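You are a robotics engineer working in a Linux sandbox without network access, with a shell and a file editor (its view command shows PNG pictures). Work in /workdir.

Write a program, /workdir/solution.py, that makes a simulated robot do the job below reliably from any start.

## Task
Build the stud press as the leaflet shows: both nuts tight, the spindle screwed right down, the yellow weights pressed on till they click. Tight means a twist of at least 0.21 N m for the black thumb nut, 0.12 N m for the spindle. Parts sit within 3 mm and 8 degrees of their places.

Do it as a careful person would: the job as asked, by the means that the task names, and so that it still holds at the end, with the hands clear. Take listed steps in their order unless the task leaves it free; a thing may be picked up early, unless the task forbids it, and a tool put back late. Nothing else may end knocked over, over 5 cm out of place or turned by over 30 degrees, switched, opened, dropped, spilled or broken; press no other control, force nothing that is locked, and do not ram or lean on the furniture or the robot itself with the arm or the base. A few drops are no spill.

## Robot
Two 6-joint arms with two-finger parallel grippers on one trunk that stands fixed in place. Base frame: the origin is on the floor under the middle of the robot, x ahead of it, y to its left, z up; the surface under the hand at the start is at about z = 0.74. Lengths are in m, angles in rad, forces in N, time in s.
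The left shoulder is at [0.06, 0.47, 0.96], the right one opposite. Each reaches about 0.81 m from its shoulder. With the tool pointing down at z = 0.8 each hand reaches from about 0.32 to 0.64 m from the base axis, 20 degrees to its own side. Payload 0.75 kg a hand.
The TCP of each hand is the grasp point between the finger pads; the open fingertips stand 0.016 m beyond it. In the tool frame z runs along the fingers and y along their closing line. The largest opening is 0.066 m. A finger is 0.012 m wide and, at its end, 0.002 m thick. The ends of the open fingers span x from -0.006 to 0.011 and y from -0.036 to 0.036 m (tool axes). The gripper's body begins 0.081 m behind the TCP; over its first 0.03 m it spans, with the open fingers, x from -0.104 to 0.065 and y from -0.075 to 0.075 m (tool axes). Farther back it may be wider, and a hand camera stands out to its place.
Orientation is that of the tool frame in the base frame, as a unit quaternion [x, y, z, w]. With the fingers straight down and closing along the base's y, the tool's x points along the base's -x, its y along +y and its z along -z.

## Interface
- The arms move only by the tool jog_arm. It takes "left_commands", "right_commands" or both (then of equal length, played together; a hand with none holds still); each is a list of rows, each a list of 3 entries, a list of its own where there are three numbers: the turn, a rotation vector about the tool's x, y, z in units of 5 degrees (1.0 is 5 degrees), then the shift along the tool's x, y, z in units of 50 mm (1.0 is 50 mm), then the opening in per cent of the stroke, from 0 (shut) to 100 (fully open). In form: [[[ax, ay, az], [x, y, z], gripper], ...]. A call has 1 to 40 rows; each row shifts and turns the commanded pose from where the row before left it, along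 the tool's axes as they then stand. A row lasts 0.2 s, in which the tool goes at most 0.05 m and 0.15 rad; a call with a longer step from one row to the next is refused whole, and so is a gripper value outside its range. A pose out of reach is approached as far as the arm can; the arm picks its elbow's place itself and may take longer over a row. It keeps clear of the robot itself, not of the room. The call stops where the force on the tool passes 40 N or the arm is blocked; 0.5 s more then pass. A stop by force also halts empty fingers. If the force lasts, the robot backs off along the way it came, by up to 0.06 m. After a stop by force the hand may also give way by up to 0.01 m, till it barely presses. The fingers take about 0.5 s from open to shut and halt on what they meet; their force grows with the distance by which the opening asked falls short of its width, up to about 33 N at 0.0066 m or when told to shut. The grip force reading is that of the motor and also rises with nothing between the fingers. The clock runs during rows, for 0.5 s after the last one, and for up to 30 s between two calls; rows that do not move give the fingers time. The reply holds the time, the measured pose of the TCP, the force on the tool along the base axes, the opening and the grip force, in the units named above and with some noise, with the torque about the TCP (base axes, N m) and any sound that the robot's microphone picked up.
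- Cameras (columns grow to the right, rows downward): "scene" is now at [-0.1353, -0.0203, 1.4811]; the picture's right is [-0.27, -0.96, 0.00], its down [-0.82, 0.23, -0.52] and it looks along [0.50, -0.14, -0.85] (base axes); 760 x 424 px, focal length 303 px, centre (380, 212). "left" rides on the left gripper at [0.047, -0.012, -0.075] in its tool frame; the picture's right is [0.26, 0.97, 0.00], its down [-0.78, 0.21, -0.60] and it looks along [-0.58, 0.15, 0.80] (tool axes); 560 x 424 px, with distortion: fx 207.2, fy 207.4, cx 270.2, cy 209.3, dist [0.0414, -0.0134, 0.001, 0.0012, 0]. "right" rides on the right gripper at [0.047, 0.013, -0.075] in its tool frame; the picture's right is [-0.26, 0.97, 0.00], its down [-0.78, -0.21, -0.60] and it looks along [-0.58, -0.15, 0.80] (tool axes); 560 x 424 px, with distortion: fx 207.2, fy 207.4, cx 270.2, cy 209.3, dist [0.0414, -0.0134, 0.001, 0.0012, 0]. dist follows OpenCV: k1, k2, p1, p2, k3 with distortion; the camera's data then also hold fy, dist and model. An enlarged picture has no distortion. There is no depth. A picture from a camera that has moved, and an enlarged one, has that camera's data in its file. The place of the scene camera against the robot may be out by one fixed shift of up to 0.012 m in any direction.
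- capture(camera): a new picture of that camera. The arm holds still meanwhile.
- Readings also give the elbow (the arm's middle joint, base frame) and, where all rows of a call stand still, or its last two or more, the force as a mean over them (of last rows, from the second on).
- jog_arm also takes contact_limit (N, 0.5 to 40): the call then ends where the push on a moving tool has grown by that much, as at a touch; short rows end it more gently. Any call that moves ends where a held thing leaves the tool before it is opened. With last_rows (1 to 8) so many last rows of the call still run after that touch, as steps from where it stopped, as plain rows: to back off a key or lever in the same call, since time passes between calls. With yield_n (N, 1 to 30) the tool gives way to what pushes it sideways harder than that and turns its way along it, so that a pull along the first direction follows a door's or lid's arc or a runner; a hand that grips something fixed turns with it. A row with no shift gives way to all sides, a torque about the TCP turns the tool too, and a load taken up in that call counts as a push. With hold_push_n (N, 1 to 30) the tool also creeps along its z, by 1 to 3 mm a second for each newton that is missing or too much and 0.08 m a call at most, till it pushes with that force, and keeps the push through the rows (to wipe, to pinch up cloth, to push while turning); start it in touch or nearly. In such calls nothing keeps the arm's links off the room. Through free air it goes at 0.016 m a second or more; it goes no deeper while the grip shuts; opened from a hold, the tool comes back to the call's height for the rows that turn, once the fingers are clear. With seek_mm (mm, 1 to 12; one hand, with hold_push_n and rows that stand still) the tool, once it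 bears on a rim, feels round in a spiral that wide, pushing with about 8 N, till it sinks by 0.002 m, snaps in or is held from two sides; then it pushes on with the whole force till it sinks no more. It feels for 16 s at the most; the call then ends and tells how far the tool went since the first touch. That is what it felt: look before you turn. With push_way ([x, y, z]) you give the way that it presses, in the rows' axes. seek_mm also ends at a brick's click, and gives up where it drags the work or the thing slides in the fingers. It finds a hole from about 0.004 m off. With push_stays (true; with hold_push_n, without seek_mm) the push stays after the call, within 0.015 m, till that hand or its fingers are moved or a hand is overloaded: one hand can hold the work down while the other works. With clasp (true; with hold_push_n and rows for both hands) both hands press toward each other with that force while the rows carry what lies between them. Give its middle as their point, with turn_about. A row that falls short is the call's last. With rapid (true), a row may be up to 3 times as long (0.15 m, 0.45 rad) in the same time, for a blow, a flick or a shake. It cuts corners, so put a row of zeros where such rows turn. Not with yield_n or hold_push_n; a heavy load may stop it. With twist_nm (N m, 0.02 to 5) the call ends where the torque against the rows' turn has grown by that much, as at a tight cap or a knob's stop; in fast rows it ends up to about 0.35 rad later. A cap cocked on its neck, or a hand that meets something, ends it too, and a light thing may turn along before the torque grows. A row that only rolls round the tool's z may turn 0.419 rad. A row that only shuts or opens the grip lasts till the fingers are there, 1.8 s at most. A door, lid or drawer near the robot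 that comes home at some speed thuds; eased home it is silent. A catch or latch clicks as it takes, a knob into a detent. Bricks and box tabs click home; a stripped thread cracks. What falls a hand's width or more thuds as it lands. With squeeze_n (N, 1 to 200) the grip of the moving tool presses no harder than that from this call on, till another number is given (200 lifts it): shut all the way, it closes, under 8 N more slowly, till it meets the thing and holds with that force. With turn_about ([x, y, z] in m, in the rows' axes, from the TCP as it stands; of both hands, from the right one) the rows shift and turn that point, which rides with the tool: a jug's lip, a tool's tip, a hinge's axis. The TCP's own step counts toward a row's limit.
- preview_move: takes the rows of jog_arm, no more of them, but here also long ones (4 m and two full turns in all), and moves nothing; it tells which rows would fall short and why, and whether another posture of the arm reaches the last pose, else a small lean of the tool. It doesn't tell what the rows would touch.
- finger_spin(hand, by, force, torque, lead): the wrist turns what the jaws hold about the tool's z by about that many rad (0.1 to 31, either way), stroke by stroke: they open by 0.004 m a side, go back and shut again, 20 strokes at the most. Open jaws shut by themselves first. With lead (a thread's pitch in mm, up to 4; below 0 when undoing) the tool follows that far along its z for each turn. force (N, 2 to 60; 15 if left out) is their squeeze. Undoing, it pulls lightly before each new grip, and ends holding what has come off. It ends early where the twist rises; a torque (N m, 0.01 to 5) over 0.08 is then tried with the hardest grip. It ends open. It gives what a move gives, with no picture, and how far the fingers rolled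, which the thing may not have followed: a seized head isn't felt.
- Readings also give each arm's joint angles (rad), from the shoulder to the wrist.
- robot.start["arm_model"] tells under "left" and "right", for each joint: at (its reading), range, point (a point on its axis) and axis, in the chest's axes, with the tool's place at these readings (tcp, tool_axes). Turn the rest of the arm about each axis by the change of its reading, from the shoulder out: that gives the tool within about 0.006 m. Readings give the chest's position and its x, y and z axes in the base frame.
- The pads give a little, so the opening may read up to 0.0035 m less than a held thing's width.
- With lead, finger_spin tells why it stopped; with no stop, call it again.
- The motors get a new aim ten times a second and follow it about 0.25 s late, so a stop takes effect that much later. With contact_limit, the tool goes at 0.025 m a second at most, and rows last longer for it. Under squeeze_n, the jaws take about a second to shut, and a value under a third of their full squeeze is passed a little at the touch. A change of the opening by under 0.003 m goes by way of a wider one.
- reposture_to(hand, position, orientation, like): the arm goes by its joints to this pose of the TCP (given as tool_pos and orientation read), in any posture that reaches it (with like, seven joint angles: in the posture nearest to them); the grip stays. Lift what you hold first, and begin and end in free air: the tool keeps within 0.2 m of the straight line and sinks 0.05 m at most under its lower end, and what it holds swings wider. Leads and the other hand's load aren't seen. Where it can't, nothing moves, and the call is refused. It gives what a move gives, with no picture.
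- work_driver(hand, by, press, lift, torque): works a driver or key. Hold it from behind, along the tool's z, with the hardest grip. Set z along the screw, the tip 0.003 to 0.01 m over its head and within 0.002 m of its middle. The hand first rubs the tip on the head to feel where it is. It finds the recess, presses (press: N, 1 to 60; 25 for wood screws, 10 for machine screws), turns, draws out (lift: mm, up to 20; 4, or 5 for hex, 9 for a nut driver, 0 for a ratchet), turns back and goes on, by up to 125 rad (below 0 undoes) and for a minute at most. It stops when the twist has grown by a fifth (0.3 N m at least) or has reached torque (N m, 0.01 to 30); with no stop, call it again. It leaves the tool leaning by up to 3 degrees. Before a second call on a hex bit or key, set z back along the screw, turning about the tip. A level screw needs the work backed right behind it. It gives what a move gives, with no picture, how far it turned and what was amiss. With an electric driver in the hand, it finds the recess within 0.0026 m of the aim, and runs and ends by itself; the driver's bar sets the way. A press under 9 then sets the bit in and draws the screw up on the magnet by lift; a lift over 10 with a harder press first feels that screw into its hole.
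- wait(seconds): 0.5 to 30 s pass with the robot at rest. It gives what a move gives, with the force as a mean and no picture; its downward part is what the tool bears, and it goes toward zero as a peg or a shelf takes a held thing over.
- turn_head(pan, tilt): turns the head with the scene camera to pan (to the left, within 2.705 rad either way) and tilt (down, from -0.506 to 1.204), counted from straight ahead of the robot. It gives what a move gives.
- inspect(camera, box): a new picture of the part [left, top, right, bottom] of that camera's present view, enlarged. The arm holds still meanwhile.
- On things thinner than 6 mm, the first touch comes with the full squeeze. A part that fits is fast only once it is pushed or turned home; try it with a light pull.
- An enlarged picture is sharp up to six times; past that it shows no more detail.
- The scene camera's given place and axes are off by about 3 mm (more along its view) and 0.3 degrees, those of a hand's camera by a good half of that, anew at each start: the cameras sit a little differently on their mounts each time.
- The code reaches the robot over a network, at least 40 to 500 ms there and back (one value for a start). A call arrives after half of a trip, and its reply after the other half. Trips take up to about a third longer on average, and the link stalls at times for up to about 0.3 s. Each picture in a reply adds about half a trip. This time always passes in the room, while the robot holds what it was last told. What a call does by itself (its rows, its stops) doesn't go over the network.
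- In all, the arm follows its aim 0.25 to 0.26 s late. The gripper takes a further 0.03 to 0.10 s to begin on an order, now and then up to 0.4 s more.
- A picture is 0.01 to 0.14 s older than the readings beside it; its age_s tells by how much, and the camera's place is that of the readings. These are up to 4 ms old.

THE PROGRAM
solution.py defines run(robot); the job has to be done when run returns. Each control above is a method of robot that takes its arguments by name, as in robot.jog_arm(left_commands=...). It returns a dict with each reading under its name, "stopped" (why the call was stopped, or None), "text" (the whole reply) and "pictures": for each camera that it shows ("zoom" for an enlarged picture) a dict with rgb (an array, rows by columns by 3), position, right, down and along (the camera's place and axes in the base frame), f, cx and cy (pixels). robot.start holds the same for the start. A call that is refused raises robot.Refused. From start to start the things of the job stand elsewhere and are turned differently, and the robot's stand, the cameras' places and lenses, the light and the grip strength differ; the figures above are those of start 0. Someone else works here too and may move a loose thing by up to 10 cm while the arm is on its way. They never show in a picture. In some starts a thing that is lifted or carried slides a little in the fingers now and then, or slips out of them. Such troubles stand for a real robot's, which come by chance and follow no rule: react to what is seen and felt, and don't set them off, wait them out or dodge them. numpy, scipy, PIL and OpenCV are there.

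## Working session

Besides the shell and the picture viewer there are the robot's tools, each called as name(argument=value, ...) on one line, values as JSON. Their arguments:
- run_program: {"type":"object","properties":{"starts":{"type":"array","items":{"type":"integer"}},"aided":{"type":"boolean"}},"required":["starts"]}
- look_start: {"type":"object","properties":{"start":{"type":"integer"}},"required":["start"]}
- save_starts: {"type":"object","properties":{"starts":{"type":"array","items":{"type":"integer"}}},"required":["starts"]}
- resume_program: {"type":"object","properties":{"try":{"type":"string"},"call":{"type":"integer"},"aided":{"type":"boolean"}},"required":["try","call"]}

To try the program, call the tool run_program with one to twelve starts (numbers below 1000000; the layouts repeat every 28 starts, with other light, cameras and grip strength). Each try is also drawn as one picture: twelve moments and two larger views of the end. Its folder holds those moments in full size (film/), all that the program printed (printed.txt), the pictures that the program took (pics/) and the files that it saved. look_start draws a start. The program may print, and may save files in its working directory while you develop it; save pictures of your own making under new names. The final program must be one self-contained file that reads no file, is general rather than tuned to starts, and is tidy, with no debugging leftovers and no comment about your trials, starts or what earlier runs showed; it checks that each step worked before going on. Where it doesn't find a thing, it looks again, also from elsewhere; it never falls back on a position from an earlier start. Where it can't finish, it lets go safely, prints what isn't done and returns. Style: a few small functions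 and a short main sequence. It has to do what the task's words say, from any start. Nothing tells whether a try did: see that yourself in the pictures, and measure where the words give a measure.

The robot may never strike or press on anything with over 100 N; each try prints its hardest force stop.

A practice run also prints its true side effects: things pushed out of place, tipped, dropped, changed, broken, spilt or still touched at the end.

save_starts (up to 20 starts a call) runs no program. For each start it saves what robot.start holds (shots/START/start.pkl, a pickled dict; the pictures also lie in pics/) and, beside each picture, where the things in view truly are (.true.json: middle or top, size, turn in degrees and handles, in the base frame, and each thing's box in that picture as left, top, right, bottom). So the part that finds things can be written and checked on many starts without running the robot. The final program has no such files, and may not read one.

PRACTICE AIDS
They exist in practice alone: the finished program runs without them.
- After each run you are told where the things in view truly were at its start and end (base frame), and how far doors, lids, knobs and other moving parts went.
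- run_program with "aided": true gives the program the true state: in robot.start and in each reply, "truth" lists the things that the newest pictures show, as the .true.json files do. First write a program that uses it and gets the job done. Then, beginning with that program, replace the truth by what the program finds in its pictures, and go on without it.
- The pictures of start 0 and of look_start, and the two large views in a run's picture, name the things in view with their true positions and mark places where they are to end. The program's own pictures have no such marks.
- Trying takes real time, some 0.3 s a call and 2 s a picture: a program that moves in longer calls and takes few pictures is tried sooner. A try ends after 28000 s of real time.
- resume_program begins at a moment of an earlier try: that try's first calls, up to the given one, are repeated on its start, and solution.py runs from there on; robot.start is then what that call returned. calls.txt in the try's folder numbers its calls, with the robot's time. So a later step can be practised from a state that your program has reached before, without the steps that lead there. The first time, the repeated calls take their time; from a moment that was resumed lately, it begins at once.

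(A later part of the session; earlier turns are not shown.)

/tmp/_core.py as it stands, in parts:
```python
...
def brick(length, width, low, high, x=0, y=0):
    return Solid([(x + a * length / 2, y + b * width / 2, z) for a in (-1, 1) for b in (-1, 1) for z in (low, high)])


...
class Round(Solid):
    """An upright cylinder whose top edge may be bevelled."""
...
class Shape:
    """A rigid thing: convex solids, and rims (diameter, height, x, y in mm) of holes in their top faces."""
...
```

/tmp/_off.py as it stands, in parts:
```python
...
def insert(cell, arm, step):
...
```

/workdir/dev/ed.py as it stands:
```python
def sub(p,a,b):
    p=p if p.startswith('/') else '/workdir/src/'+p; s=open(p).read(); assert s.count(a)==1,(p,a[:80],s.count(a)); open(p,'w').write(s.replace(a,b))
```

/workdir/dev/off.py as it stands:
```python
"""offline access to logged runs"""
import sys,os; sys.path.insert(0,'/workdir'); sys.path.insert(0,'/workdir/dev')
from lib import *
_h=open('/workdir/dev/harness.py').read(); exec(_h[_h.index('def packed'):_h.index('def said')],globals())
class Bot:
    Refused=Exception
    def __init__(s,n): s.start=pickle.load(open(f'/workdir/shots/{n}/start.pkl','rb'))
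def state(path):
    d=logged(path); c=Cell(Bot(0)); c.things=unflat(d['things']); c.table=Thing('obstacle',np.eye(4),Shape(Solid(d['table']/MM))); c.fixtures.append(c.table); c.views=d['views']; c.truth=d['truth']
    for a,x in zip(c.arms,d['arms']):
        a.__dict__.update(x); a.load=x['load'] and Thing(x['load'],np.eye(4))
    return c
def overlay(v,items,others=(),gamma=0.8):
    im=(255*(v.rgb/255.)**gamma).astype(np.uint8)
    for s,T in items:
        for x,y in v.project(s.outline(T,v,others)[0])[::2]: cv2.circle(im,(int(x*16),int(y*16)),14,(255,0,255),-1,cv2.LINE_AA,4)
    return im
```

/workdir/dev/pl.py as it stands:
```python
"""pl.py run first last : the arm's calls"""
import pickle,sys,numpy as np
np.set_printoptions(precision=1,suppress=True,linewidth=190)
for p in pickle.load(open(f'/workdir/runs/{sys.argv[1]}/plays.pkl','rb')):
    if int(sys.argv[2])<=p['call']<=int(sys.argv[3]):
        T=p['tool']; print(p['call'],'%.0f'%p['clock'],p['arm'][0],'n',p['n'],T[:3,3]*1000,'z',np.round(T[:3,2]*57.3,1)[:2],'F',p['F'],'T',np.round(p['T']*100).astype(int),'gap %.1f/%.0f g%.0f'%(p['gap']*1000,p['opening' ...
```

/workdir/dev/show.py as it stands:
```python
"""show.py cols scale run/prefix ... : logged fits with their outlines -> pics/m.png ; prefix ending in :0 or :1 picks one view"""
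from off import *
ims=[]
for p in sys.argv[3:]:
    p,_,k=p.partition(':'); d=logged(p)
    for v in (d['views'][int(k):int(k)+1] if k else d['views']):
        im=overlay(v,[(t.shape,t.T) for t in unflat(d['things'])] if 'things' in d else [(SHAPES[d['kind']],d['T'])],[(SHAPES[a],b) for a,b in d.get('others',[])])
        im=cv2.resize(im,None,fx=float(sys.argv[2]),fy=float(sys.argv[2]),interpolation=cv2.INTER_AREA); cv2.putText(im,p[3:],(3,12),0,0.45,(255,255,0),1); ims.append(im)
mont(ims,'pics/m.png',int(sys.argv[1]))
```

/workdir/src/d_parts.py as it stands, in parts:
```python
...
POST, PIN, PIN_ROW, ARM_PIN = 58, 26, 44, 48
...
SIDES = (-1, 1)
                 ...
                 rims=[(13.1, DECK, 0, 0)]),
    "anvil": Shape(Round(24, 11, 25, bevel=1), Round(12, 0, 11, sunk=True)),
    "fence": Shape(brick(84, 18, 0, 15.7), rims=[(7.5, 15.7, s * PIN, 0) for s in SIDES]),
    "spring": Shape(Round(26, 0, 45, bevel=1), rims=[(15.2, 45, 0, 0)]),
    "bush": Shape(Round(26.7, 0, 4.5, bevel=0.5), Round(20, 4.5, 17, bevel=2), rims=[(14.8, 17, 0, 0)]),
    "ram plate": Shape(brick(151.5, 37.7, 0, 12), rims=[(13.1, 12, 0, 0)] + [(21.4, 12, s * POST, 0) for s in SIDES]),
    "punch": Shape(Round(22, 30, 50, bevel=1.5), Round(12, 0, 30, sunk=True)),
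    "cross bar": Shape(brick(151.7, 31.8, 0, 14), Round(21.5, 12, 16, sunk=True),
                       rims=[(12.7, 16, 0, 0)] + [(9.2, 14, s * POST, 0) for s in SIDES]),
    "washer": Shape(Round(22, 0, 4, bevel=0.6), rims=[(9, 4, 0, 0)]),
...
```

View /workdir/pics/m.png

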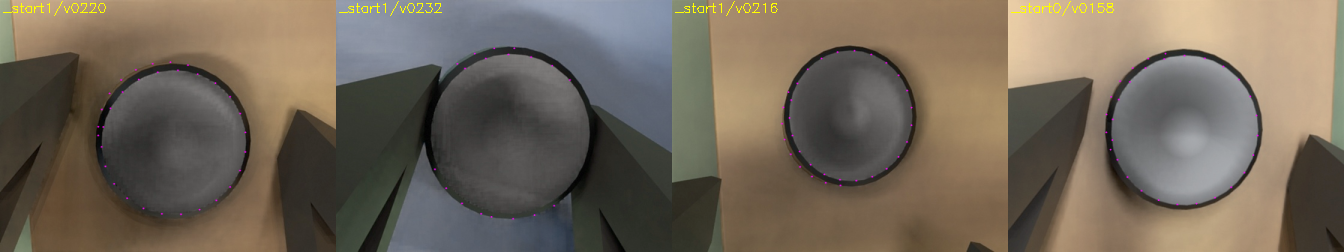

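```bash
cd /workdir; S="Round(12,0,11,sunk=True)"; ./py dev/zbias.py anvil "Shape(Round(24,11,24),$S,rims=[(22,24,0,0)])" "Shape(Round(24,11,24),$S,rims=[(22,24.5,0,0)])" "Shape(Round(24,11,23.5),$S,rims=[(22,24,0,0)])" "Shape(Round(24,10,23.5),$S,rims=[(22,24.5,0,0)])" "Shape(Round(24,11,23),$S,rims=[(22,24,0,0)])" "Shape(Round(24,11,24,sunk=True),$S,rims=[(22,24,0,0)])" "Shape(Round(24,11,23.5,sunk=True),$S,rims=[(22,24,0,0)])"  "Shape(Round(24,11,23.5,sunk=True),$S,rims=[(22.2,24,0,0)])"; for k in bush punch "cross bar" washer spring nut weight fence "ram plate"; do echo $k; ./py dev/zbias.py "$k"; done; python3 - <<'E'
import json,glob
d=json.load(open(sorted(glob.glob('/workdir/shots/3/pics/*scene.true.json'))[0]))
for t in (d if isinstance(d,list) else d['things']): print({k:v for k,v in t.items() if k in('name','centre','size')})
E
```

```text
28
mean 0.71 sd 1.25 q 0.594 [-0.9 -0.4 -0.3  0.3  1.7  2.5  3.6]
mean -0.08 sd 0.61 q 0.560 [-0.8 -0.7 -0.5 -0.3  0.2  0.7  2. ]
mean -0.14 sd 0.49 q 0.587 [-0.9 -0.8 -0.4 -0.1  0.2  0.6  0.8]
mean 0.42 sd 0.55 q 0.585 [-0.4 -0.3  0.1  0.4  0.9  1.1  1.8]
mean 0.11 sd 0.44 q 0.599 [-0.6 -0.5 -0.1  0.2  0.4  0.7  1. ]
mean 0.69 sd 0.52 q 0.595 [-0.1 -0.1  0.4  0.7  1.   1.4  2.1]
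mean -0.05 sd 0.66 q 0.567 [-0.8 -0.7 -0.5 -0.3  0.2  0.8  2.2]
mean 0.34 sd 0.48 q 0.595 [-0.4 -0.3  0.1  0.3  0.6  0.9  1.6]
mean -0.03 sd 0.55 q 0.606 [-1.  -0.9 -0.3  0.   0.2  0.6  1.3]
bush
27
mean -0.35 sd 0.75 q 0.511 [-1.3 -1.1 -0.9 -0.5 -0.2  0.8  1.7]
punch
19
mean -1.47 sd 1.22 q 0.440 [-4.1 -3.5 -2.1 -1.  -0.6 -0.4  0.2]
cross bar
15
mean -0.72 sd 0.42 q 0.552 [-1.6 -1.2 -1.  -0.7 -0.4 -0.2  0.1]
washer
0
spring
22
mean -0.24 sd 0.47 q 0.597 [-1.2 -0.8 -0.5 -0.2 -0.1  0.3  0.9]
nut
27
mean 0.45 sd 0.47 q 0.547 [-0.4 -0.1  0.1  0.3  0.9  1.1  1.6]
weight
10
mean -0.10 sd 0.39 q 0.566 [-1.1 -0.5 -0.2  0.   0.2  0.3  0.4]
fence
20
mean -0.13 sd 0.37 q 0.632 [-0.8 -0.7 -0.4 -0.1  0.2  0.3  0.5]
ram plate
15
mean -0.10 sd 0.36 q 0.697 [-0.7 -0.6 -0.4 -0.1  0.2  0.4  0.6]
{'name': 'press bed', 'centre': [0.462, 0.0, 0.817], 'size': [0.17, 0.108, 0.154]}
{'name': 'black anvil die', 'centre': [0.504, 0.168, 0.783], 'size': [0.024, 0.024, 0.025]}
{'name': 'white fence bar', 'centre': [0.322, -0.002, 0.748], 'size': [0.084, 0.018, 0.016]}
{'name': 'ram plate', 'centre': [0.283, 0.206, 0.746], 'size': [0.152, 0.038, 0.012]}
{'name': 'steel punch die', 'centre': [0.265, 0.133, 0.777], 'size': [0.022, 0.022, 0.05]}
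{'name': 'blue cross bar', 'centre': [0.396, 0.241, 0.748], 'size': [0.152, 0.032, 0.016]}
{'name': 'red rubber spring', 'centre': [0.334, -0.258, 0.762], 'size': [0.026, 0.026, 0.045]}
{'name': 'brass guide bush', 'centre': [0.472, -0.303, 0.748], 'size': [0.027, 0.027, 0.017]}
{'name': 'thick washer', 'centre': [0.278, -0.399, 0.755], 'size': [0.022, 0.022, 0.004]}
{'name': 'red rubber spring', 'centre': [0.474, -0.138, 0.762], 'size': [0.026, 0.026, 0.045]}
{'name': 'brass guide bush', 'centre': [0.401, -0.182, 0.748], 'size': [0.027, 0.027, 0.017]}
{'name': 'thick washer', 'centre': [0.324, -0.368, 0.755], 'size': [0.022, 0.022, 0.004]}
{'name': 'black thumb nut', 'centre': [0.347, -0.089, 0.747], 'size': [0.028, 0.028, 0.014]}
{'name': 'black thumb nut', 'centre': [0.262, -0.187, 0.747], 'size': [0.028, 0.028, 0.014]}
{'name': 'spindle', 'centre': [0.424, 0.35, 0.751], 'size': [0.116, 0.022, 0.083]}
{'name': 'yellow fly weight', 'centre': [0.565, -0.303, 0.753], 'size': [0.03, 0.03, 0.026]}Traceback (most recent call last):
  File "/workdir/dev/zbias.py", line 22, in <module>
    res=np.array(res); z=res[...,0].ravel()
                         ~~~^^^^^^^
IndexError: index 0 is out of bounds for axis 0 with size 0
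```

```bash
cd /workdir; ls runs/030_start{8,9,6,4}/v*measure_punch.pkl | head -20; ./py dev/show.py 6 0.4 $(for s in 8 9 4; do ls runs/030_start$s/v*measure_punch.pkl | sed -n '1p;2p;$p' | sed 's/runs.//;s/_measure.*/:1/'; done) $(for s in 8 13 0; do ls runs/030_start$s/v*measure_bush.pkl | sed -n '2p' | sed 's/runs.//;s/_measure.*/:1/'; done)
```

```text
runs/030_start4/v0556_measure_punch.pkl
runs/030_start4/v0559_measure_punch.pkl
runs/030_start4/v0571_measure_punch.pkl
runs/030_start4/v0590_measure_punch.pkl
runs/030_start6/v0787_measure_punch.pkl
runs/030_start6/v0790_measure_punch.pkl
runs/030_start6/v0795_measure_punch.pkl
runs/030_start6/v0812_measure_punch.pkl
runs/030_start6/v0827_measure_punch.pkl
runs/030_start6/v0832_measure_punch.pkl
runs/030_start6/v0839_measure_punch.pkl
runs/030_start6/v0857_measure_punch.pkl
runs/030_start8/v0435_measure_punch.pkl
runs/030_start8/v0438_measure_punch.pkl
runs/030_start8/v0444_measure_punch.pkl
runs/030_start8/v0459_measure_punch.pkl
runs/030_start9/v0479_measure_punch.pkl
runs/030_start9/v0482_measure_punch.pkl
runs/030_start9/v0486_measure_punch.pkl
runs/030_start9/v0504_measure_punch.pkl
```

View /workdir/pics/m.png

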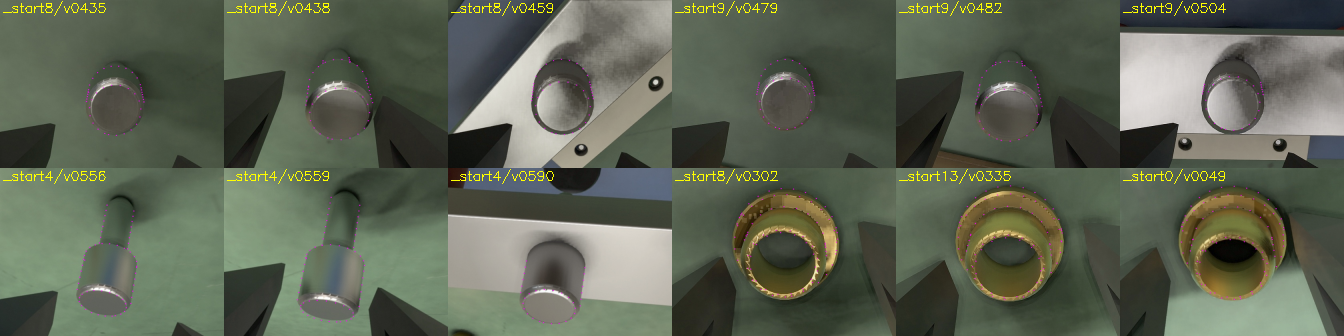

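```bash
cd /workdir; S="Round(12,0,30,sunk=True)"; ./py dev/zbias.py punch "Shape(Round(22,30,50,bevel=1.5),$S,rims=[(22,48.5,0,0)])" "Shape(Round(22,30,50,bevel=2),$S,rims=[(22,48,0,0)])" "Shape(Round(22,30,50,bevel=2),$S)" "Shape(Round(21.8,30,50,bevel=1.7),$S,rims=[(21.8,48.3,0,0)])" "Shape(Round(21.8,30,49.5,bevel=1.5),$S,rims=[(21.8,48,0,0)])" "Shape(Round(22,32,50,bevel=1.5),Round(12,0,32,sunk=True),rims=[(22,48.5,0,0)])" "Shape(Round(22,28,50,bevel=1.5),Round(12,0,28,sunk=True),rims=[(22,48.5,0,0)])"; B="Round(26.7,0,4.5,bevel=0.5)";  ./py dev/zbias.py bush "Shape($B,Round(20,4.5,17,bevel=2),rims=[(14.8,17,0,0),(20,15,0,0)])" "Shape($B,Round(20,4.5,17,bevel=1.2),rims=[(14.8,17,0,0)])" "Shape($B,Round(20,4.5,17,bevel=1.5),rims=[(14.8,17,0,0)])" "Shape($B,Round(20,4.5,17,bevel=1.2),rims=[(14.2,17,0,0)])" "Shape($B,Round(20,4.5,17,bevel=1),rims=[(15.2,17,0,0)])";  R="rims=[(12.7,16,0,0)]+[(9.2,14,s*58,0) for s in (-1,1)]"; ./py dev/zbias.py "cross bar" "Shape(brick(151.7,31.8,0,13.3),Round(21.5,12,15.5,sunk=True),rims=[(12.7,15.5,0,0)]+[(9.2,13.3,s*58,0) for s in (-1,1)])" "Shape(brick(151.3,31.4,0,14),Round(21.5,12,16,sunk=True),$R)"
```

```text
19
mean -1.47 sd 1.22 q 0.440 [-4.1 -3.5 -2.1 -1.  -0.6 -0.4  0.2]
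mean -1.51 sd 1.09 q 0.432 [-4.4 -3.6 -1.7 -1.1 -0.8 -0.7 -0.4]
mean -0.52 sd 0.70 q 0.417 [-2.1 -1.4 -0.9 -0.5 -0.1  0.3  0.9]
mean -0.00 sd 0.89 q 0.431 [-2.1 -1.  -0.6  0.   0.6  1.   2. ]
mean -0.51 sd 0.94 q 0.427 [-3.7 -2.  -0.6 -0.2  0.   0.3  0.7]
mean -0.31 sd 1.26 q 0.427 [-4.8 -2.3 -0.3  0.2  0.5  0.6  0.9]
mean -1.12 sd 0.93 q 0.394 [-3.5 -2.9 -1.2 -0.8 -0.6 -0.3  0.1]
mean -1.92 sd 1.40 q 0.393 [-6.4 -4.  -2.6 -1.3 -0.9 -0.7 -0.3]
27
mean -0.35 sd 0.75 q 0.511 [-1.3 -1.1 -0.9 -0.5 -0.2  0.8  1.7]
mean -0.95 sd 0.49 q 0.470 [-2.5 -1.3 -1.1 -0.9 -0.7 -0.6  0.3]
mean -0.77 sd 0.47 q 0.512 [-1.7 -1.4 -1.1 -0.8 -0.5 -0.2  0.1]
mean -0.64 sd 0.48 q 0.519 [-1.6 -1.3 -1.  -0.7 -0.2 -0.1  0.2]
mean -0.00 sd 0.64 q 0.484 [-1.2 -1.  -0.4  0.1  0.6  0.8  1. ]
mean -1.31 sd 0.70 q 0.496 [-2.3 -2.  -1.8 -1.5 -1.1 -0.4  0.7]
15
mean -0.72 sd 0.42 q 0.552 [-1.6 -1.2 -1.  -0.7 -0.4 -0.2  0.1]
mean -0.12 sd 0.44 q 0.547 [-1.1 -0.6 -0.4 -0.1  0.2  0.4  0.8]
mean -0.14 sd 0.42 q 0.537 [-0.9 -0.6 -0.4 -0.2  0.2  0.5  0.8]
```

```bash
cd /workdir; for s in 4 6 8 9 13; do echo "== $s"; grep -n "TROUBLE\|   ! " runs/030_start$s/log.txt | cut -c1-200; done
```

```text
== 4
65:[ 234    432]    ! left left joints allow a turn about the tool's z of: [4.712, -1.222] | heard: thud | stopped in row 32 (left hand): the held thing left the tool; the commanded pose is now the me
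66:[ 234    432] TROUBLE do_step Trouble('the left arm was stopped in row 32 (left hand): the held thing left the tool; the commanded pose is now the measured one')
183:[ 612    983]    ! left left joints allow a turn about the tool's z of: [2.443, -3.491] | stopped in row 4 (left hand): the held thing left the tool; the commanded pose is now the measured one F [
187:[ 623    996] TROUBLE do_step Trouble("the cross bar doesn't sit right")
198:[ 649   1038] TROUBLE pick Trouble('the fingers missed the cross bar')
209:[ 676   1082] TROUBLE pick Trouble('the fingers missed the cross bar')
220:[ 701   1122] TROUBLE pick Trouble('the fingers missed the cross bar')
231:[ 729   1165] TROUBLE pick Trouble('the fingers missed the cross bar')
== 6
102:[ 363    503] TROUBLE pick Trouble("the right hand can't reach there")
120:[ 411    557] TROUBLE pick Trouble("the right hand can't reach there")
191:[ 627    836] TROUBLE pick Trouble('the fingers missed the bush')
248:[ 812   1036] TROUBLE do_step Trouble("the punch doesn't sit right")
401:[1266   1638] TROUBLE do_step Trouble("the bed isn't where it was")
419:[1304   1700] TROUBLE peck Trouble("the left hand can't reach there")
== 8
267:[ 893   1215] TROUBLE pick Trouble("the spindle isn't where it was")
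343:[1057   1390] TROUBLE do_step Trouble("the spindle doesn't go on")
349:[1073   1410] TROUBLE park Trouble('the left arm finds no way there')
351:[1073   1410] TROUBLE park Trouble('the left arm finds no way there')
353:[1076   1413] TROUBLE free_hand Trouble("the left hand can't reach there")
354:[1077   1413] TROUBLE park Trouble('the left arm finds no way there')
356:[1077   1413] TROUBLE park Trouble('the left arm finds no way there')
358:[1080   1416] TROUBLE free_hand Trouble("the left hand can't reach there")
359:[1081   1417] TROUBLE park Trouble('the left arm finds no way there')
361:[1081   1417] TROUBLE park Trouble('the left arm finds no way there')
363:[1084   1420] TROUBLE free_hand Trouble("the left hand can't reach there")
364:[1085   1421] TROUBLE park Trouble('the left arm finds no way there')
366:[1085   1421] TROUBLE park Trouble('the left arm finds no way there')
== 9
165:[ 560    900]    ! right right joints allow a turn about the tool's z of: [3.142, -2.793] | stopped in row 4 (right hand): the held thing left the tool; the commanded pose is now the measured one 
270:[ 873   1414] TROUBLE set_down Trouble('the part slipped out of the fingers')
272:[ 874   1415]    ! left left joints allow a turn about the tool's z of: [2.793, -3.142] | stopped in row 1 (left hand): the held thing left the tool; the commanded pose is now the measured one F [
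349:[1071   1642] TROUBLE do_step Trouble("the spindle doesn't go on")
370:[1115   1709] TROUBLE peck Trouble("the left hand can't reach there")
376:[1129   1729] TROUBLE set_down Trouble("the spindle isn't where it was")
392:[1151   1827] TROUBLE do_step Trouble('neither hand can bring the spindle to its place')
399:[1163   1861] TROUBLE do_step Trouble('neither hand can bring the spindle to its place')
406:[1171   1877] TROUBLE do_step Trouble('neither hand can bring the spindle to its place')
== 13
136:[ 483    738] TROUBLE do_step Trouble('the punch sits badly in the fingers')
154:[ 523    810] TROUBLE do_step Trouble('the punch sits badly in the fingers')
172:[ 562    883] TROUBLE do_step Trouble('the punch sits badly in the fingers')
190:[ 604    956] TROUBLE do_step Trouble('the punch sits badly in the fingers')
208:[ 649   1029] TROUBLE do_step Trouble('the punch sits badly in the fingers')
374:[1127   1768] TROUBLE height_of Trouble("the spindle isn't where it was")
```

```bash
cd /workdir; python3 - <<'E'
import sys; sys.path.insert(0,'dev')
from ed import sub
sub('src/d_parts.py','Shape(Round(24, 11, 25, bevel=1), Round(12, 0, 11, sunk=True))','Shape(Round(24, 10.5, 23.5), Round(12, 0, 11, sunk=True), rims=[(22.1, 24.3, 0, 0)])')
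sub('src/d_parts.py','Round(20, 4.5, 17, bevel=2), rims=[(14.8, 17, 0, 0)]','Round(20, 4.5, 16.7, bevel=1.5), rims=[(14.7, 16.7, 0, 0)]')
sub('src/d_parts.py','Shape(Round(22, 30, 50, bevel=1.5), Round(12, 0, 30, sunk=True))','Shape(Round(22, 30, 50, bevel=2), Round(12, 0, 30, sunk=True), rims=[(22, 48, 0, 0)])')
sub('src/d_parts.py','''brick(151.7, 31.8, 0, 14), Round(21.5, 12, 16, sunk=True),
                       rims=[(12.7, 16, 0, 0)] + [(9.2, 14, s * POST, 0) for s in SIDES]''','''brick(151.6, 31.7, 0, 13.6), Round(21.5, 12, 15.6, sunk=True),
                       rims=[(12.7, 15.6, 0, 0)] + [(9.2, 13.6, s * POST, 0) for s in SIDES]''')
E
sed -n '170,200p' runs/030_start4/log.txt | cut -c1-190;  python3 dev/pl.py 030_start4 598 623 | cut -c1-170; ./py dev/show.py 4 0.6 030_start4/v0602:0 030_start4/$(ls runs/030_start4 | grep "^v06" | sed -n '2p' | cut -c1-5):0  030_start4/v0623:0 030_start4/v0623:1 030_start4/v0638:0 030_start4/v0638:1 2>&1 | tail -1
```

```text
[ 584    943]    peck 30.0 True [-0.2  0.7 25.2] [ 0.5  0.7 -0.1] F [-1.   3.2  0.4] T [60.  0. 30.] gap 21.1 
[ 585    945]    home 3.0 [ 0.6 -0.6  5.1] [-0.2  0.1  0.2] F [ 1.8 -1.4  0.6] T [90. 10. 30.] gap 21.1  False
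[ 590    950]     measure punch [318.4  10.6 792.4] lean 1.8 d [ 1.5 -1.5 -0.6] [-0.5 -1.8  0. ] q 0.47
[ 590    950] DONE step7:punch cpu 150 real 976
[ 590    950] > do_step step8:cross bar
[ 590    950] > pick L cross bar@[437, 355, 740] hold0~0w32
[ 593    960]     measure cross bar [437.9 354.9 740. ] lean 0.0 d [ 0.8 -0.   0. ] [0.  0.  0.2] q 0.53
[ 596    963]     measure cross bar [437.8 355.  740. ] lean 0.0 d [-0.1  0.1  0. ] [ 0.  0. -0.] q 0.48
[ 602    969]     measure cross bar [438.5 355.2 739.8] lean 0.8 d [ 0.7  0.2 -0.2] [0.1 0.8 0.1] q 0.50
[ 606    976]     check_load cross bar [350.3  11.8 905.3] lean 0.6 d [ 0.   0.  -7.1] [-0.   0.2  0. ] q 0.58
[ 607    976]     sight bed [316.7  11.2 740. ] lean 0.0 d [-1.  -0.6  0. ] [ 0.   0.  -0.2] q 0.66
[ 610    980]     check_load cross bar [352.5   9.  914.3] lean 0.1 d [ 0.  -0.1 -0.3] [-0.1  0.1  0. ] q 0.60
[ 611    980]     sight bed [316.6  11.2 740. ] lean 0.0 d [-0.1 -0.1  0. ] [0. 0. 0.] q 0.65
[ 612    983]    ! left left joints allow a turn about the tool's z of: [2.443, -3.491] | stopped in row 4 (left hand): the held thing left the tool; the commanded pose is now the measured o
[ 617    989]    peck 33.0 True [ 0.5  0.6 29.5] [1.7 0.7 0.3] F [-2.7  5.7 -0.6] T [-30. -20. -40.] gap 0.0 
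[ 618    992]    home 0.0 [-0.8  0.6  0.4] [-0.1  0.  -0.2] F [ 3.8 -5.  -0.8] T [50.  0. 10.] gap 0.0  False
[ 623    996]     measure cross bar [313.7  16.4 841.2] lean 1.3 d [ -3.    5.2 -19.8] [-0.9  1.   0.6] q 0.59
[ 623    996] TROUBLE do_step Trouble("the cross bar doesn't sit right")
[ 623    996] > clear_hands
[ 629   1009] > survey
[ 635   1009]     follow_bed bed [316.9  10.9 740. ] lean 0.0 d [ 0.3 -0.3  0. ] [0.  0.  0.4] q 0.41
[ 635   1009]     find bed  0.29 (array([316.7,  10.8, 740. ]), 0)
[ 635   1009]   bed bed@[317, 11, 740] -93 lacks [] clutter 10
[ 635   1009] > do_step step8:cross bar
[ 635   1009] > pick R cross bar@[314, 16, 841] hold-7~0w32
[ 638   1024]     measure cross bar [313.9  10.  833.3] lean 1.3 d [ 0.2 -6.4 -8. ] [ 0.  0. -0.] q 0.51
[ 641   1028]     measure cross bar [313.5   6.  832.7] lean 1.3 d [-0.3 -4.  -0.6] [-0. -0.  0.] q 0.48
[ 645   1032]     measure cross bar [313.9  12.8 824.4] lean 1.3 d [ 0.4  6.8 -8.4] [ 0.   0.  -0.1] q 0.48
[ 649   1038] TROUBLE pick Trouble('the fingers missed the cross bar')
[ 649   1038] > clear_hands
[ 655   1051] > survey
598 966 l n 1 [438.7 351.2 760.7] z [0.  0.1] F [-1.7 -0.5  0.9] T [-2  5 -7] gap 45.3/45 g0  
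599 968 l n 1 [438.7 351.2 760.6] z [-0.1  0.2] F [-2.5  1.1  2.9] T [17 11 -5] gap 31.8/0 g22  
600 969 l n 2 [438.7 351.2 760.5] z [-0.1  0.2] F [-2.2  3.1  3.3] T [23  1 -3] gap 31.8/0 g22  
603 972 l n 4 [438.6 350.9 804.1] z [-0.4  0.2] F [ 0.1  0.1 -6.6] T [-5 -7 -3] gap 31.8/0 g22  
604 976 l n 18 [349.2   7.1 931.3] z [0.5 0.7] F [-3.9  6.1 -5.9] T [-11  -2  -5] gap 31.8/0 g22  
608 980 l n 4 [351.6   5.5 942.3] z [0.8 0.2] F [-4.2  5.8 -5.7] T [ 0 -1  1] gap 31.8/0 g22  
612 983 l n 4 [330.2   8.2 944.4] z [ 1.5 -0.9] F [-3.2  5.3 -1.3] T [-6  2  5] gap 0.0/0 g15  left joints allow a turn about the tool's z of: [2.443, -3.491] | stopped i
613 985 l n 4 [319.    6.9 927.2] z [ 0.7 -0.1] F [ 1.8 -0.8 -0.2] T [-5 -4 -4] gap 0.0/0 g15  
614 986 l n 1 [315.2   9.5 915.1] z [-0.  2.] F [-3.6  5.2 -0.4] T [-2  0 -3] gap 0.0/0 g15  
615 987 l n 1 [315.9   7.1 924.7] z [0.5 0.9] F [ 1.2  0.1 -1.9] T [ 1 -3  2] gap 0.0/0 g15  
616 988 l n 1 [316.    7.6 921. ] z [0.4 1.5] F [-2.9  4.7 -0.8] T [-6  0  1] gap 0.0/0 g15  
617 989 l n 1 [316.4   7.1 918.3] z [0.2 1.8] F [-2.7  5.7 -0.6] T [-3 -2 -4] gap 0.0/0 g14  
618 992 l n 7 [314.7   8.  889.3] z [ 0.8 -0. ] F [ 3.8 -5.  -0.8] T [5 0 1] gap 0.0/0 g15  
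619 993 l n 1 [314.7   8.  889.2] z [ 0.9 -0.1] F [ 3.  -5.   0.4] T [8 2 1] gap 8.1/9 g0  
620 994 l n 1 [314.6   8.1 889.3] z [ 0.9 -0. ] F [ 1.9 -5.9 -0.3] T [ 5 -3  0] gap 8.1/9 g0  
621 996 l n 5 [313.4   8.5 942.4] z [ 1.  -0.3] F [ 0.3 -0.3 -1.7] T [ 0 -8  1] gap 8.1/9 g0  Traceback (most recent call last):
  File "<stdin>", line 3, in <module>
  File "/workdir/dev/ed.py", line 2, in sub
    p=p if p.startswith('/') else '/workdir/src/'+p; s=open(p).read(); assert s.count(a)==1,(p,a[:80],s.count(a)); open(p,'w').write(s.replace(a,b))
                                                       ~~~~^^^
FileNotFoundError: [Errno 2] No such file or directory: '/workdir/src/src/d_parts.py'
```

```bash
cd /workdir; python3 - <<'E'
import sys; sys.path.insert(0,'dev')
from ed import sub
sub('d_parts.py','Shape(Round(24, 11, 25, bevel=1), Round(12, 0, 11, sunk=True))','Shape(Round(24, 10.5, 23.5), Round(12, 0, 11, sunk=True), rims=[(22.1, 24.3, 0, 0)])')
sub('d_parts.py','Round(20, 4.5, 17, bevel=2), rims=[(14.8, 17, 0, 0)]','Round(20, 4.5, 16.7, bevel=1.5), rims=[(14.7, 16.7, 0, 0)]')
sub('d_parts.py','Shape(Round(22, 30, 50, bevel=1.5), Round(12, 0, 30, sunk=True))','Shape(Round(22, 30, 50, bevel=2), Round(12, 0, 30, sunk=True), rims=[(22, 48, 0, 0)])')
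sub('d_parts.py','''brick(151.7, 31.8, 0, 14), Round(21.5, 12, 16, sunk=True),
                       rims=[(12.7, 16, 0, 0)] + [(9.2, 14, s * POST, 0) for s in SIDES]''','''brick(151.6, 31.7, 0, 13.6), Round(21.5, 12, 15.6, sunk=True),
                       rims=[(12.7, 15.6, 0, 0)] + [(9.2, 13.6, s * POST, 0) for s in SIDES]''')
E
python3 dev/pl.py 030_start4 229 236 | cut -c1-170; python3 dev/pl.py 030_start9 545 562 | cut -c1-170; sed -n '158,170p;262,276p' runs/030_start9/log.txt | cut -c1-170; python3 dev/pl.py 030_start9 860 874 | cut -c1-170; grep -l "left the tool" runs/*/log.txt runs/*/printed.txt 2>/dev/null; grep -h "check_load" runs/0[23]*/log.txt | awk '{ if (match($0,/ d \[[^]]*\] \[[^]]*\]/)) { s=substr($0,RSTART+4,RLENGTH-4); gsub(/[][]/," ",s); split(s,a," "); if (a[1]^2+a[2]^2+a[3]^2>16) print } }' | cut -c1-150
```

```text
229 420 l n 1 [534.1 297.6 802.3] z [-0.4 -0.1] F [ 1.4 -0.3  0.6] T [-1  7 -4] gap 23.0/0 g22  
230 421 l n 2 [534.2 297.6 802.5] z [-0.4 -0.2] F [ 0.8 -1.1  0. ] T [ 1  8 -6] gap 23.0/0 g22  
233 424 l n 4 [535.4 297.6 846.9] z [-0.2 -0. ] F [-1.2  0.  -2.3] T [-4 -2 -2] gap 23.0/0 g22  
234 432 l n 32 [316.4  17.8 810. ] z [-0.5  0.6] F [ 0.2  0.2 -2.5] T [-3 -2  1] gap 0.1/0 g17  left joints allow a turn about the tool's z of: [4.712, -1.222] | heard: t
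235 433 l n 1 [316.8  17.7 810.6] z [-0.4  0.6] F [ 0.7  0.2 -2.1] T [-7  0  0] gap 0.1/0 g18  
236 434 l n 1 [316.   16.8 811.6] z [-0.6  0.5] F [ 0.4  0.7 -1.2] T [-2 -2  4] gap 30.2/30 g0  
546 880 r n 4 [ 469.9 -301.2  817.3] z [  9.5 -11.4] F [-0.7 -0.3 -1.8] T [ 1 -3 -1] gap 20.8/0 g34  
547 887 r n 26 [339.3  57.4 920.4] z [ 6.1 12.4] F [0.7 0.7 1.4] T [-5 -2 -6] gap 20.8/0 g33  
551 890 r n 1 [341.4  56.6 914.2] z [ 6.1 11.3] F [-3.1 -6.8 -0.6] T [ 1 -1  5] gap 20.8/0 g33  
552 891 r n 1 [343.9  59.8 916.4] z [ 6.7 12.4] F [ 3.7  6.5 -0.5] T [-5  1  4] gap 20.8/0 g33  
553 892 r n 1 [341.5  58.2 915.3] z [ 6.1 11.9] F [-1.5 -1.3 -0.2] T [ 5 -2 -7] gap 20.8/0 g33  
554 893 r n 1 [342.8  59.  916.1] z [ 6.5 12.1] F [0.6 0.4 0.3] T [-3  4  6] gap 20.8/0 g33  
555 894 r n 1 [342.8  58.4 912.1] z [ 6.3 11.7] F [-2.7 -5.  -0.7] T [9 1 2] gap 20.8/0 g33  
556 895 r n 1 [342.7  58.5 908.9] z [ 6.1 11.4] F [-2.4 -4.5 -0.7] T [ 4 -1 -2] gap 20.8/0 g33  
557 896 r n 4 [342.8  58.4 895.9] z [ 6.2 11.6] F [0.2 1.1 1.6] T [-2  1  4] gap 20.8/0 g33  
558 898 r n 1 [342.3  56.2 892.5] z [ 5.9 11. ] F [-2.9 -5.9  0.5] T [6 1 0] gap 31.8/30 g10  
559 899 r n 1 [342.3  56.2 892.4] z [ 5.9 11. ] F [-2.1 -5.3  0.3] T [ 3 -2  2] gap 32.0/30 g11  
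560 900 r n 5 [340.6  54.  914.1] z [ 6.4 11.6] F [ 0.1 -0.5  0.3] T [-3  4  4] gap 32.5/30 g3  right joints allow a turn about the tool's z of: [3.142, -2.793] | stopped
[ 536    870]     measure washer [ 470.8 -301.2  753. ] lean 0.0 d [ 0.5 -0.1  0. ] [0. 0. 0.] q 0.46
[ 540    874]     measure washer [ 470.5 -301.3  753. ] lean 0.0 d [-0.4 -0.1  0. ] [0. 0. 0.] q 0.49
[ 545    878]     measure washer [ 470.9 -301.4  752.7] lean 1.6 d [ 0.5 -0.1 -0.3] [ 0.5 -1.5  0. ] q 0.52
[ 549    887]     check_load washer [338.8  57.2 900.5] lean 0.9 d [ 0.2  0.4 -0.5] [ 1.2 -0.4  0. ] q 0.49
[ 550    887]     sight bed [323.1   4.8 740. ] lean 0.0 d [0.3 0.5 0. ] [0.  0.  0.3] q 0.49
[ 556    895]    peck 19.0 True [ 0.2 -0.4 13.9] [-0.2  0.   0.2] F [-2.4 -4.5 -0.7] T [ 40. -10. -20.] gap 20.8 
[ 557    896]    home 3.0 [ 0.3 -0.4  0.9] [-0.1  0.   0.1] F [0.2 1.1 1.6] T [-20.  10.  40.] gap 20.8  False
[ 560    900]    ! right right joints allow a turn about the tool's z of: [3.142, -2.793] | stopped in row 4 (right hand): the held thing left the tool; the commanded pos
[ 562    900]     measure washer [342.6  58.8 875.5] lean 1.0 d [-0.3 -0.6  0.5] [ 0.9 -0.5  0. ] q 0.49
[ 562    900] DONE step9:washer cpu 153 real 945
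[ 562    900] > do_step step10:washer
[ 562    900] > pick R washer@[416, -313, 753] hold0~0w22
[ 565    915]     measure washer [ 416.3 -312.8  753. ] lean 0.0 d [0.6 0.3 0. ] [0. 0. 0.] q 0.43
[ 859   1386] DONE step12:nut cpu 181 real 1593
[ 859   1386] > do_step step13:spindle
[ 859   1386] > shift [spindle@[503, 386, 749]/87] [[L hold-45~0w12 0.1065] [R hold-7~0w22 0.133] [R hold-15~0w22 0.1347]]
[ 859   1386] > pick L spindle@[503, 386, 749]/87 hold82~0w12
[ 863   1403]     measure spindle [504.9 388.7 750.6] lean 90.0 d [2.  2.7 1.9] [ 0.4 -3.7  1.3] q 0.47
[ 867   1407]     measure spindle [504.7 388.9 750.9] lean 90.2 d [-0.2  0.1  0.3] [-0.1 -0.2  0.1] q 0.48
[ 872   1412]     measure spindle [505.  389.1 751. ] lean 90.5 d [0.3 0.2 0. ] [-0.1 -0.3  0. ] q 0.45
[ 873   1414] > set_down L [[L hold-45~0w12 0.1065] [R hold-7~0w22 0.133] [R hold-15~0w22 0.1347]] []
[ 873   1414] TROUBLE set_down Trouble('the part slipped out of the fingers')
[ 873   1414] > clear_hands
[ 874   1415]    ! left left joints allow a turn about the tool's z of: [2.793, -3.142] | stopped in row 1 (left hand): the held thing left the tool; the commanded pose i
[ 879   1425] > survey
[ 885   1425]     follow_bed bed [323.    4.3 740. ] lean 0.0 d [-0.1 -0.2  0. ] [ 0.   0.  -0.2] q 0.49
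[ 885   1425]     find bed  0.17 (array([335.,   0., 740.]), 0)
[ 885   1425]     find spindle  0.39 (array([510. , 383.3, 750.4]), 88)
860 1398 r n 35 [ 237.  -467.6 1108. ] z [ 1.4 -0.4] F [ 1.9 -0.3  2.1] T [ 2 -2  5] gap 41.2/41 g0  
861 1403 l n 22 [462.4 395.6 805.5] z [ 2.7 -2.5] F [-0.3  1.8  1.4] T [5 5 2] gap 25.4/25 g0  
864 1405 l n 1 [464.1 397.9 813.9] z [ 7.5 -1.8] F [ 3.7 -0.9 -1.5] T [-5  2  0] gap 25.4/25 g0  
865 1407 l n 5 [472.  397.6 763.4] z [ 7.5 -1.5] F [-2.4  0.9  1.1] T [ 7  6 -7] gap 25.4/25 g0  
868 1409 l n 1 [470.  397.7 765.4] z [ 6.7 -1.5] F [ 1.4  0.2 -1.3] T [-1 -2 -2] gap 25.4/25 g0  
869 1410 l n 1 [469.9 397.7 765.8] z [ 6.8 -1.6] F [ 2.6 -0.9 -0.9] T [ 2 -1 -2] gap 10.7/0 g33  
870 1412 l n 2 [469.9 397.6 765.9] z [ 6.8 -1.6] F [ 2.2 -0.2  0. ] T [ 1 -5 -1] gap 10.7/0 g33  
873 1414 l n 4 [468.5 397.6 811.8] z [ 6.7 -1.6] F [-0.3  0.7 -1.5] T [ 2 -5  2] gap 0.0/0 g24  
874 1415 l n 1 [467.6 398.1 811.9] z [ 6.4 -1.4] F [-1.4  0.6  0.2] T [ 4  0 -1] gap 0.0/0 g25  left joints allow a turn about the tool's z of: [2.793, -3.142] | stopped 
runs/020_start13/log.txt
runs/027_start13/log.txt
runs/029_start6/log.txt
runs/030_start4/log.txt
runs/030_start9/log.txt
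runs/012_start13/printed.txt
runs/013_start13/printed.txt
runs/030_start4/printed.txt
[ 606    976]     check_load cross bar [350.3  11.8 905.3] lean 0.6 d [ 0.   0.  -7.1] [-0.   0.2  0. ] q 0.58
[  68    162]     check_load spindle [428.6 212.6 782.8] lean 61.7 d [ 5.1  2.  -7.1] [ 5.  -4.6  1. ] q 0.40
[1240   1621]     check_load spindle [357.7   9.3 888.9] lean 5.6 d [12.2  6.   2.7] [ 3.3 -5.6 -0.1] q 0.55
[ 925   1296]     check_load spindle [332.3  -1.8 888.2] lean 4.0 d [10.2  5.4  1.7] [ 2.  -4.7 -0.4] q 0.61
[ 905   1476]     check_load spindle [416.3 301.2 786.8] lean 97.5 d [-0.  -0.3  8.4] [-7.5  0.2 -0.1] q 0.59
[ 930   1515]     check_load spindle [329.1   6.2 886. ] lean 1.9 d [6.6 0.2 0.6] [ 0.3 -2.4 -0.5] q 0.68
[1110   1705]     check_load spindle [327.    6.8 885.1] lean 2.0 d [ 7.3 -2.1  0.7] [-1.3 -2.6  0. ] q 0.64
```

```bash
cd /workdir; n=$(grep -n "do_step step13" runs/030_start8/log.txt | head -1 | cut -d: -f1); sed -n "$n,+60p" runs/030_start8/log.txt | cut -c1-175
```

```text
[ 860   1166] > do_step step13:spindle
[ 860   1166] > shift [spindle@[532, 272, 749]/89] [[R hold-45~0w12 0.104] [L hold-7~0w22 0.1266] [L hold-15~0w22 0.1285]]
[ 860   1166] > pick L spindle@[532, 272, 749]/89 hold-90~0w12
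[ 864   1182]     measure spindle [533.5 268.9 748.3] lean 89.0 d [ 1.4 -3.2 -0.9] [1.3 0.4 3. ] q 0.41
[ 868   1185]     measure spindle [532.1 269.  748.2] lean 89.0 d [-1.4  0.1 -0.1] [0.5 0.1 0.5] q 0.45
[ 876   1191]     measure spindle [533.3 266.9 748.2] lean 88.0 d [ 1.2 -2.1  0. ] [ 0.3 -0.9 -0.1] q 0.37
[ 877   1193] > set_down L [[R hold-45~0w12 0.104] [L hold-7~0w22 0.1266] [L hold-15~0w22 0.1285]] []
[ 879   1193]     check_load spindle [532.3 266.9 788.9] lean 87.3 d [-0.  -0.1 -0.9] [ 0.4 -1.   0.1] q 0.40
[ 882   1202]     check_load spindle [290.2 128.5 784. ] lean 90.2 d [0.  0.  0.2] [-0.2  0.3 -0. ] q 0.43
[ 890   1210]     measure spindle [289.9 131.7 749.8] lean 91.5 d [ 1.   0.3 -0.9] [ 1.4  2.5 -0. ] q 0.40
[ 890   1210] > pick L spindle@[290, 132, 750]/91 hold-52~0w12
[ 893   1215]     measure spindle [287.1 130.4 749.7] lean 92.2 d [-2.8 -1.2 -0.1] [-0.2  0.7 -4.8] q 0.22
[ 893   1215] TROUBLE pick Trouble("the spindle isn't where it was")
[ 893   1215] > clear_hands
[ 899   1226] > survey
[ 905   1226]     follow_bed bed [324.9  -6.6 740. ] lean 0.0 d [ 0.6 -0.7  0. ] [0.  0.  0.1] q 0.47
[ 905   1226]     find bed  0.16 (array([336.4,  -2.3, 740. ]), 0)
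[ 905   1226]     find spindle  0.20 (array([422.1, 365.3, 742.8]), 59)
[ 905   1226] > look_round spindle [block@[576, 125, 740] rest@[357, -343, 740] weight@[560, -370, 740]] None
[ 907   1252]     find spindle hand 0.14 (array([322.2, 292.3, 742.6]), 8)
[ 909   1259]     find spindle hand 0.58 (array([285.2, 129.4, 751.1]), 94)
[ 910   1259]     find spindle hand 0.48 (array([287.2, 132. , 747.8]), 88)
[ 910   1259]   bed bed@[324, -6, 740] -68 lacks [] clutter 6
[ 910   1259] > do_step step13:spindle
[ 910   1259] > pick L spindle@[287, 132, 748]/88 hold-52~0w12
[ 913   1282]     measure spindle [288.9 131.2 749.3] lean 89.6 d [ 1.7 -0.8  1.5] [-2.1  1.2  0.8] q 0.47
[ 916   1284]     measure spindle [289.  131.1 749.3] lean 89.5 d [ 0.2 -0.1  0. ] [ 0.1 -0.1 -0.2] q 0.39
[ 921   1288]     measure spindle [288.9 131.2 749.3] lean 89.2 d [-0.1  0.1  0. ] [ 0.1 -0.2 -0.9] q 0.42
[ 925   1296]     check_load spindle [332.3  -1.8 888.2] lean 4.0 d [10.2  5.4  1.7] [ 2.  -4.7 -0.4] q 0.61
[ 926   1296]     sight bed [327.1  -5.2 740. ] lean 0.0 d [2.8 0.7 0. ] [0.  0.  0.1] q 0.32
[ 926   1296]     sight cross bar [329.5  -5.5 861. ] lean 0.0 d [1.1 0.  0. ] [0.  0.  0.1] q 0.34
[ 929   1299]     check_load spindle [330.6  -6.6 888.9] lean 0.3 d [ 0.1  0.1 -0. ] [-0.1 -0.   0. ] q 0.61
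[ 930   1299]     sight bed [325.5  -5.8 740. ] lean 0.0 d [-1.6 -0.5  0. ] [ 0.   0.  -0.1] q 0.41
[ 930   1299]     sight cross bar [327.9  -6.1 861. ] lean 0.0 d [-0.  0.  0.] [0.  0.  0.1] q 0.45
[ 941   1310]    peck 32.0 False [-0.2  0.1 34.2] [ 0.2 -0.8  0.1] F [-2.   3.8  4.8] T [-20. 110. -50.] gap 11.0 
[ 944   1310]     check_load spindle [326.5  -6.2 881. ] lean 0.0 d [0.1 0.1 0. ] [-0. -0.  0.] q 0.60
[ 945   1310]     sight bed [326.1  -5.6 740. ] lean 0.0 d [0.6 0.2 0. ] [0.  0.  0.2] q 0.44
[ 945   1310]     sight cross bar [328.4  -5.9 861. ] lean 0.0 d [0.  0.1 0. ] [ 0.  0. -0.] q 0.44
[ 952   1317]    peck 32.0 False [ 0.8 -0.1 34.4] [ 0.9 -2.2 -0.2] F [-2.3  3.7  5.2] T [ 60. 100. -40.] gap 11.0 
[ 955   1318]     check_load spindle [327.   -5.6 880. ] lean 0.3 d [0.  0.1 0. ] [ 0. -0.  0.] q 0.61
[ 956   1318]     sight bed [326.   -5.5 740. ] lean 0.0 d [-0.   0.1  0. ] [0. 0. 0.] q 0.45
[ 956   1318]     sight cross bar [328.4  -5.7 861. ] lean 0.0 d [-0.  0.  0.] [ 0.  0. -0.] q 0.45
[ 962   1325]    peck 32.0 False [ 1.7 -0.3 35. ] [ 0.3 -2.   0.3] F [-0.9  1.2  6.3] T [120.  80.   0.] gap 11.0 
[ 965   1325]     check_load spindle [329.4  -6.3 881. ] lean 0.3 d [ 0.  0. -0.] [-0.  0.  0.] q 0.60
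[ 966   1325]     sight bed [325.8  -5.6 740. ] lean 0.0 d [-0.2 -0.1  0. ] [0.  0.  0.1] q 0.44
[ 966   1325]     sight cross bar [328.1  -5.8 861. ] lean 0.0 d [-0.  0.  0.] [0. 0. 0.] q 0.46
[ 972   1332]    peck 32.0 False [ 0.  -0.1 34.4] [ 0.6 -1.6  0. ] F [-3.   4.8  6.2] T [ 60. 100. -30.] gap 11.0 
[ 975   1333]     check_load spindle [327.4  -6.9 882. ] lean 0.3 d [0.1 0.  0. ] [-0. -0.  0.] q 0.60
[ 976   1333]     sight bed [326.1  -5.5 740. ] lean 0.0 d [0.3 0.1 0. ] [0.  0.  0.2] q 0.35
[ 976   1333]     sight cross bar [328.4  -5.7 861. ] lean 0.0 d [-0.  0.  0.] [0. 0. 0.] q 0.39
[ 979   1336]     check_load spindle [326.7  -5.1 885.8] lean 0.5 d [-0.1  0.  -0. ] [-0.  0.  0.] q 0.62
[ 980   1336]     sight bed [326.2  -5.8 740. ] lean 0.0 d [ 0.1 -0.3  0. ] [ 0.   0.  -0.2] q 0.46
[ 980   1336]     sight cross bar [328.5  -6.  861. ] lean 0.0 d [-0.  0.  0.] [ 0.  0. -0.] q 0.46
[ 986   1342]    peck 32.0 False [ 0.6 -0.3 34. ] [-0.1 -0.4 -0.4] F [-1.9  2.3  4.1] T [-20.  90.   0.] gap 11.0 
[ 989   1343]     check_load spindle [328.8  -4.8 880.8] lean 0.4 d [0. 0. 0.] [-0. -0.  0.] q 0.62
[ 990   1343]     sight bed [326.3  -5.7 740. ] lean 0.0 d [0.1 0.1 0. ] [0.  0.  0.1] q 0.46
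[ 990   1343]     sight cross bar [328.6  -5.8 861. ] lean 0.0 d [-0.  0.  0.] [ 0.  0. -0.] q 0.47
[ 996   1349]    peck 32.0 False [ 1.6  0.8 33.9] [ 0.1 -1.3  0.3] F [-0.9  3.9  5.6] T [120.   0. -20.] gap 11.0 
[ 999   1350]     check_load spindle [327.5  -5.7 883. ] lean 0.2 d [ 0.  0. -0.] [-0.  0. -0.] q 0.62
[1000   1350]     sight bed [325.2  -6.4 740. ] lean 0.0 d [-1.1 -0.8  0. ] [ 0.   0.  -0.5] q 0.39
[1000   1350]     sight cross bar [327.5  -6.6 861. ] lean 0.0 d [-0.  0.  0.] [0.  0.  0.1] q 0.41
```

```bash
cd /workdir; ls runs/030_start8 | grep "^v09[2-6]" | head -20; ./py dev/show.py 3 0.8 030_start8/v0944:0 030_start8/v0944:1 030_start8/v0945_sight_cross:1 030_start9/v0930:0 030_start9/v0930:1 030_start9/v0931_sight_cross:1
```

```text
v0921_measure_spindle.pkl
v0925_check_load_spindle.pkl
v0926_sight_bed.pkl
v0926_sight_crossbar.pkl
v0929_check_load_spindle.pkl
v0930_sight_bed.pkl
v0930_sight_crossbar.pkl
v0944_check_load_spindle.pkl
v0945_sight_bed.pkl
v0945_sight_crossbar.pkl
v0955_check_load_spindle.pkl
v0956_sight_bed.pkl
v0956_sight_crossbar.pkl
v0965_check_load_spindle.pkl
v0966_sight_bed.pkl
v0966_sight_crossbar.pkl
```

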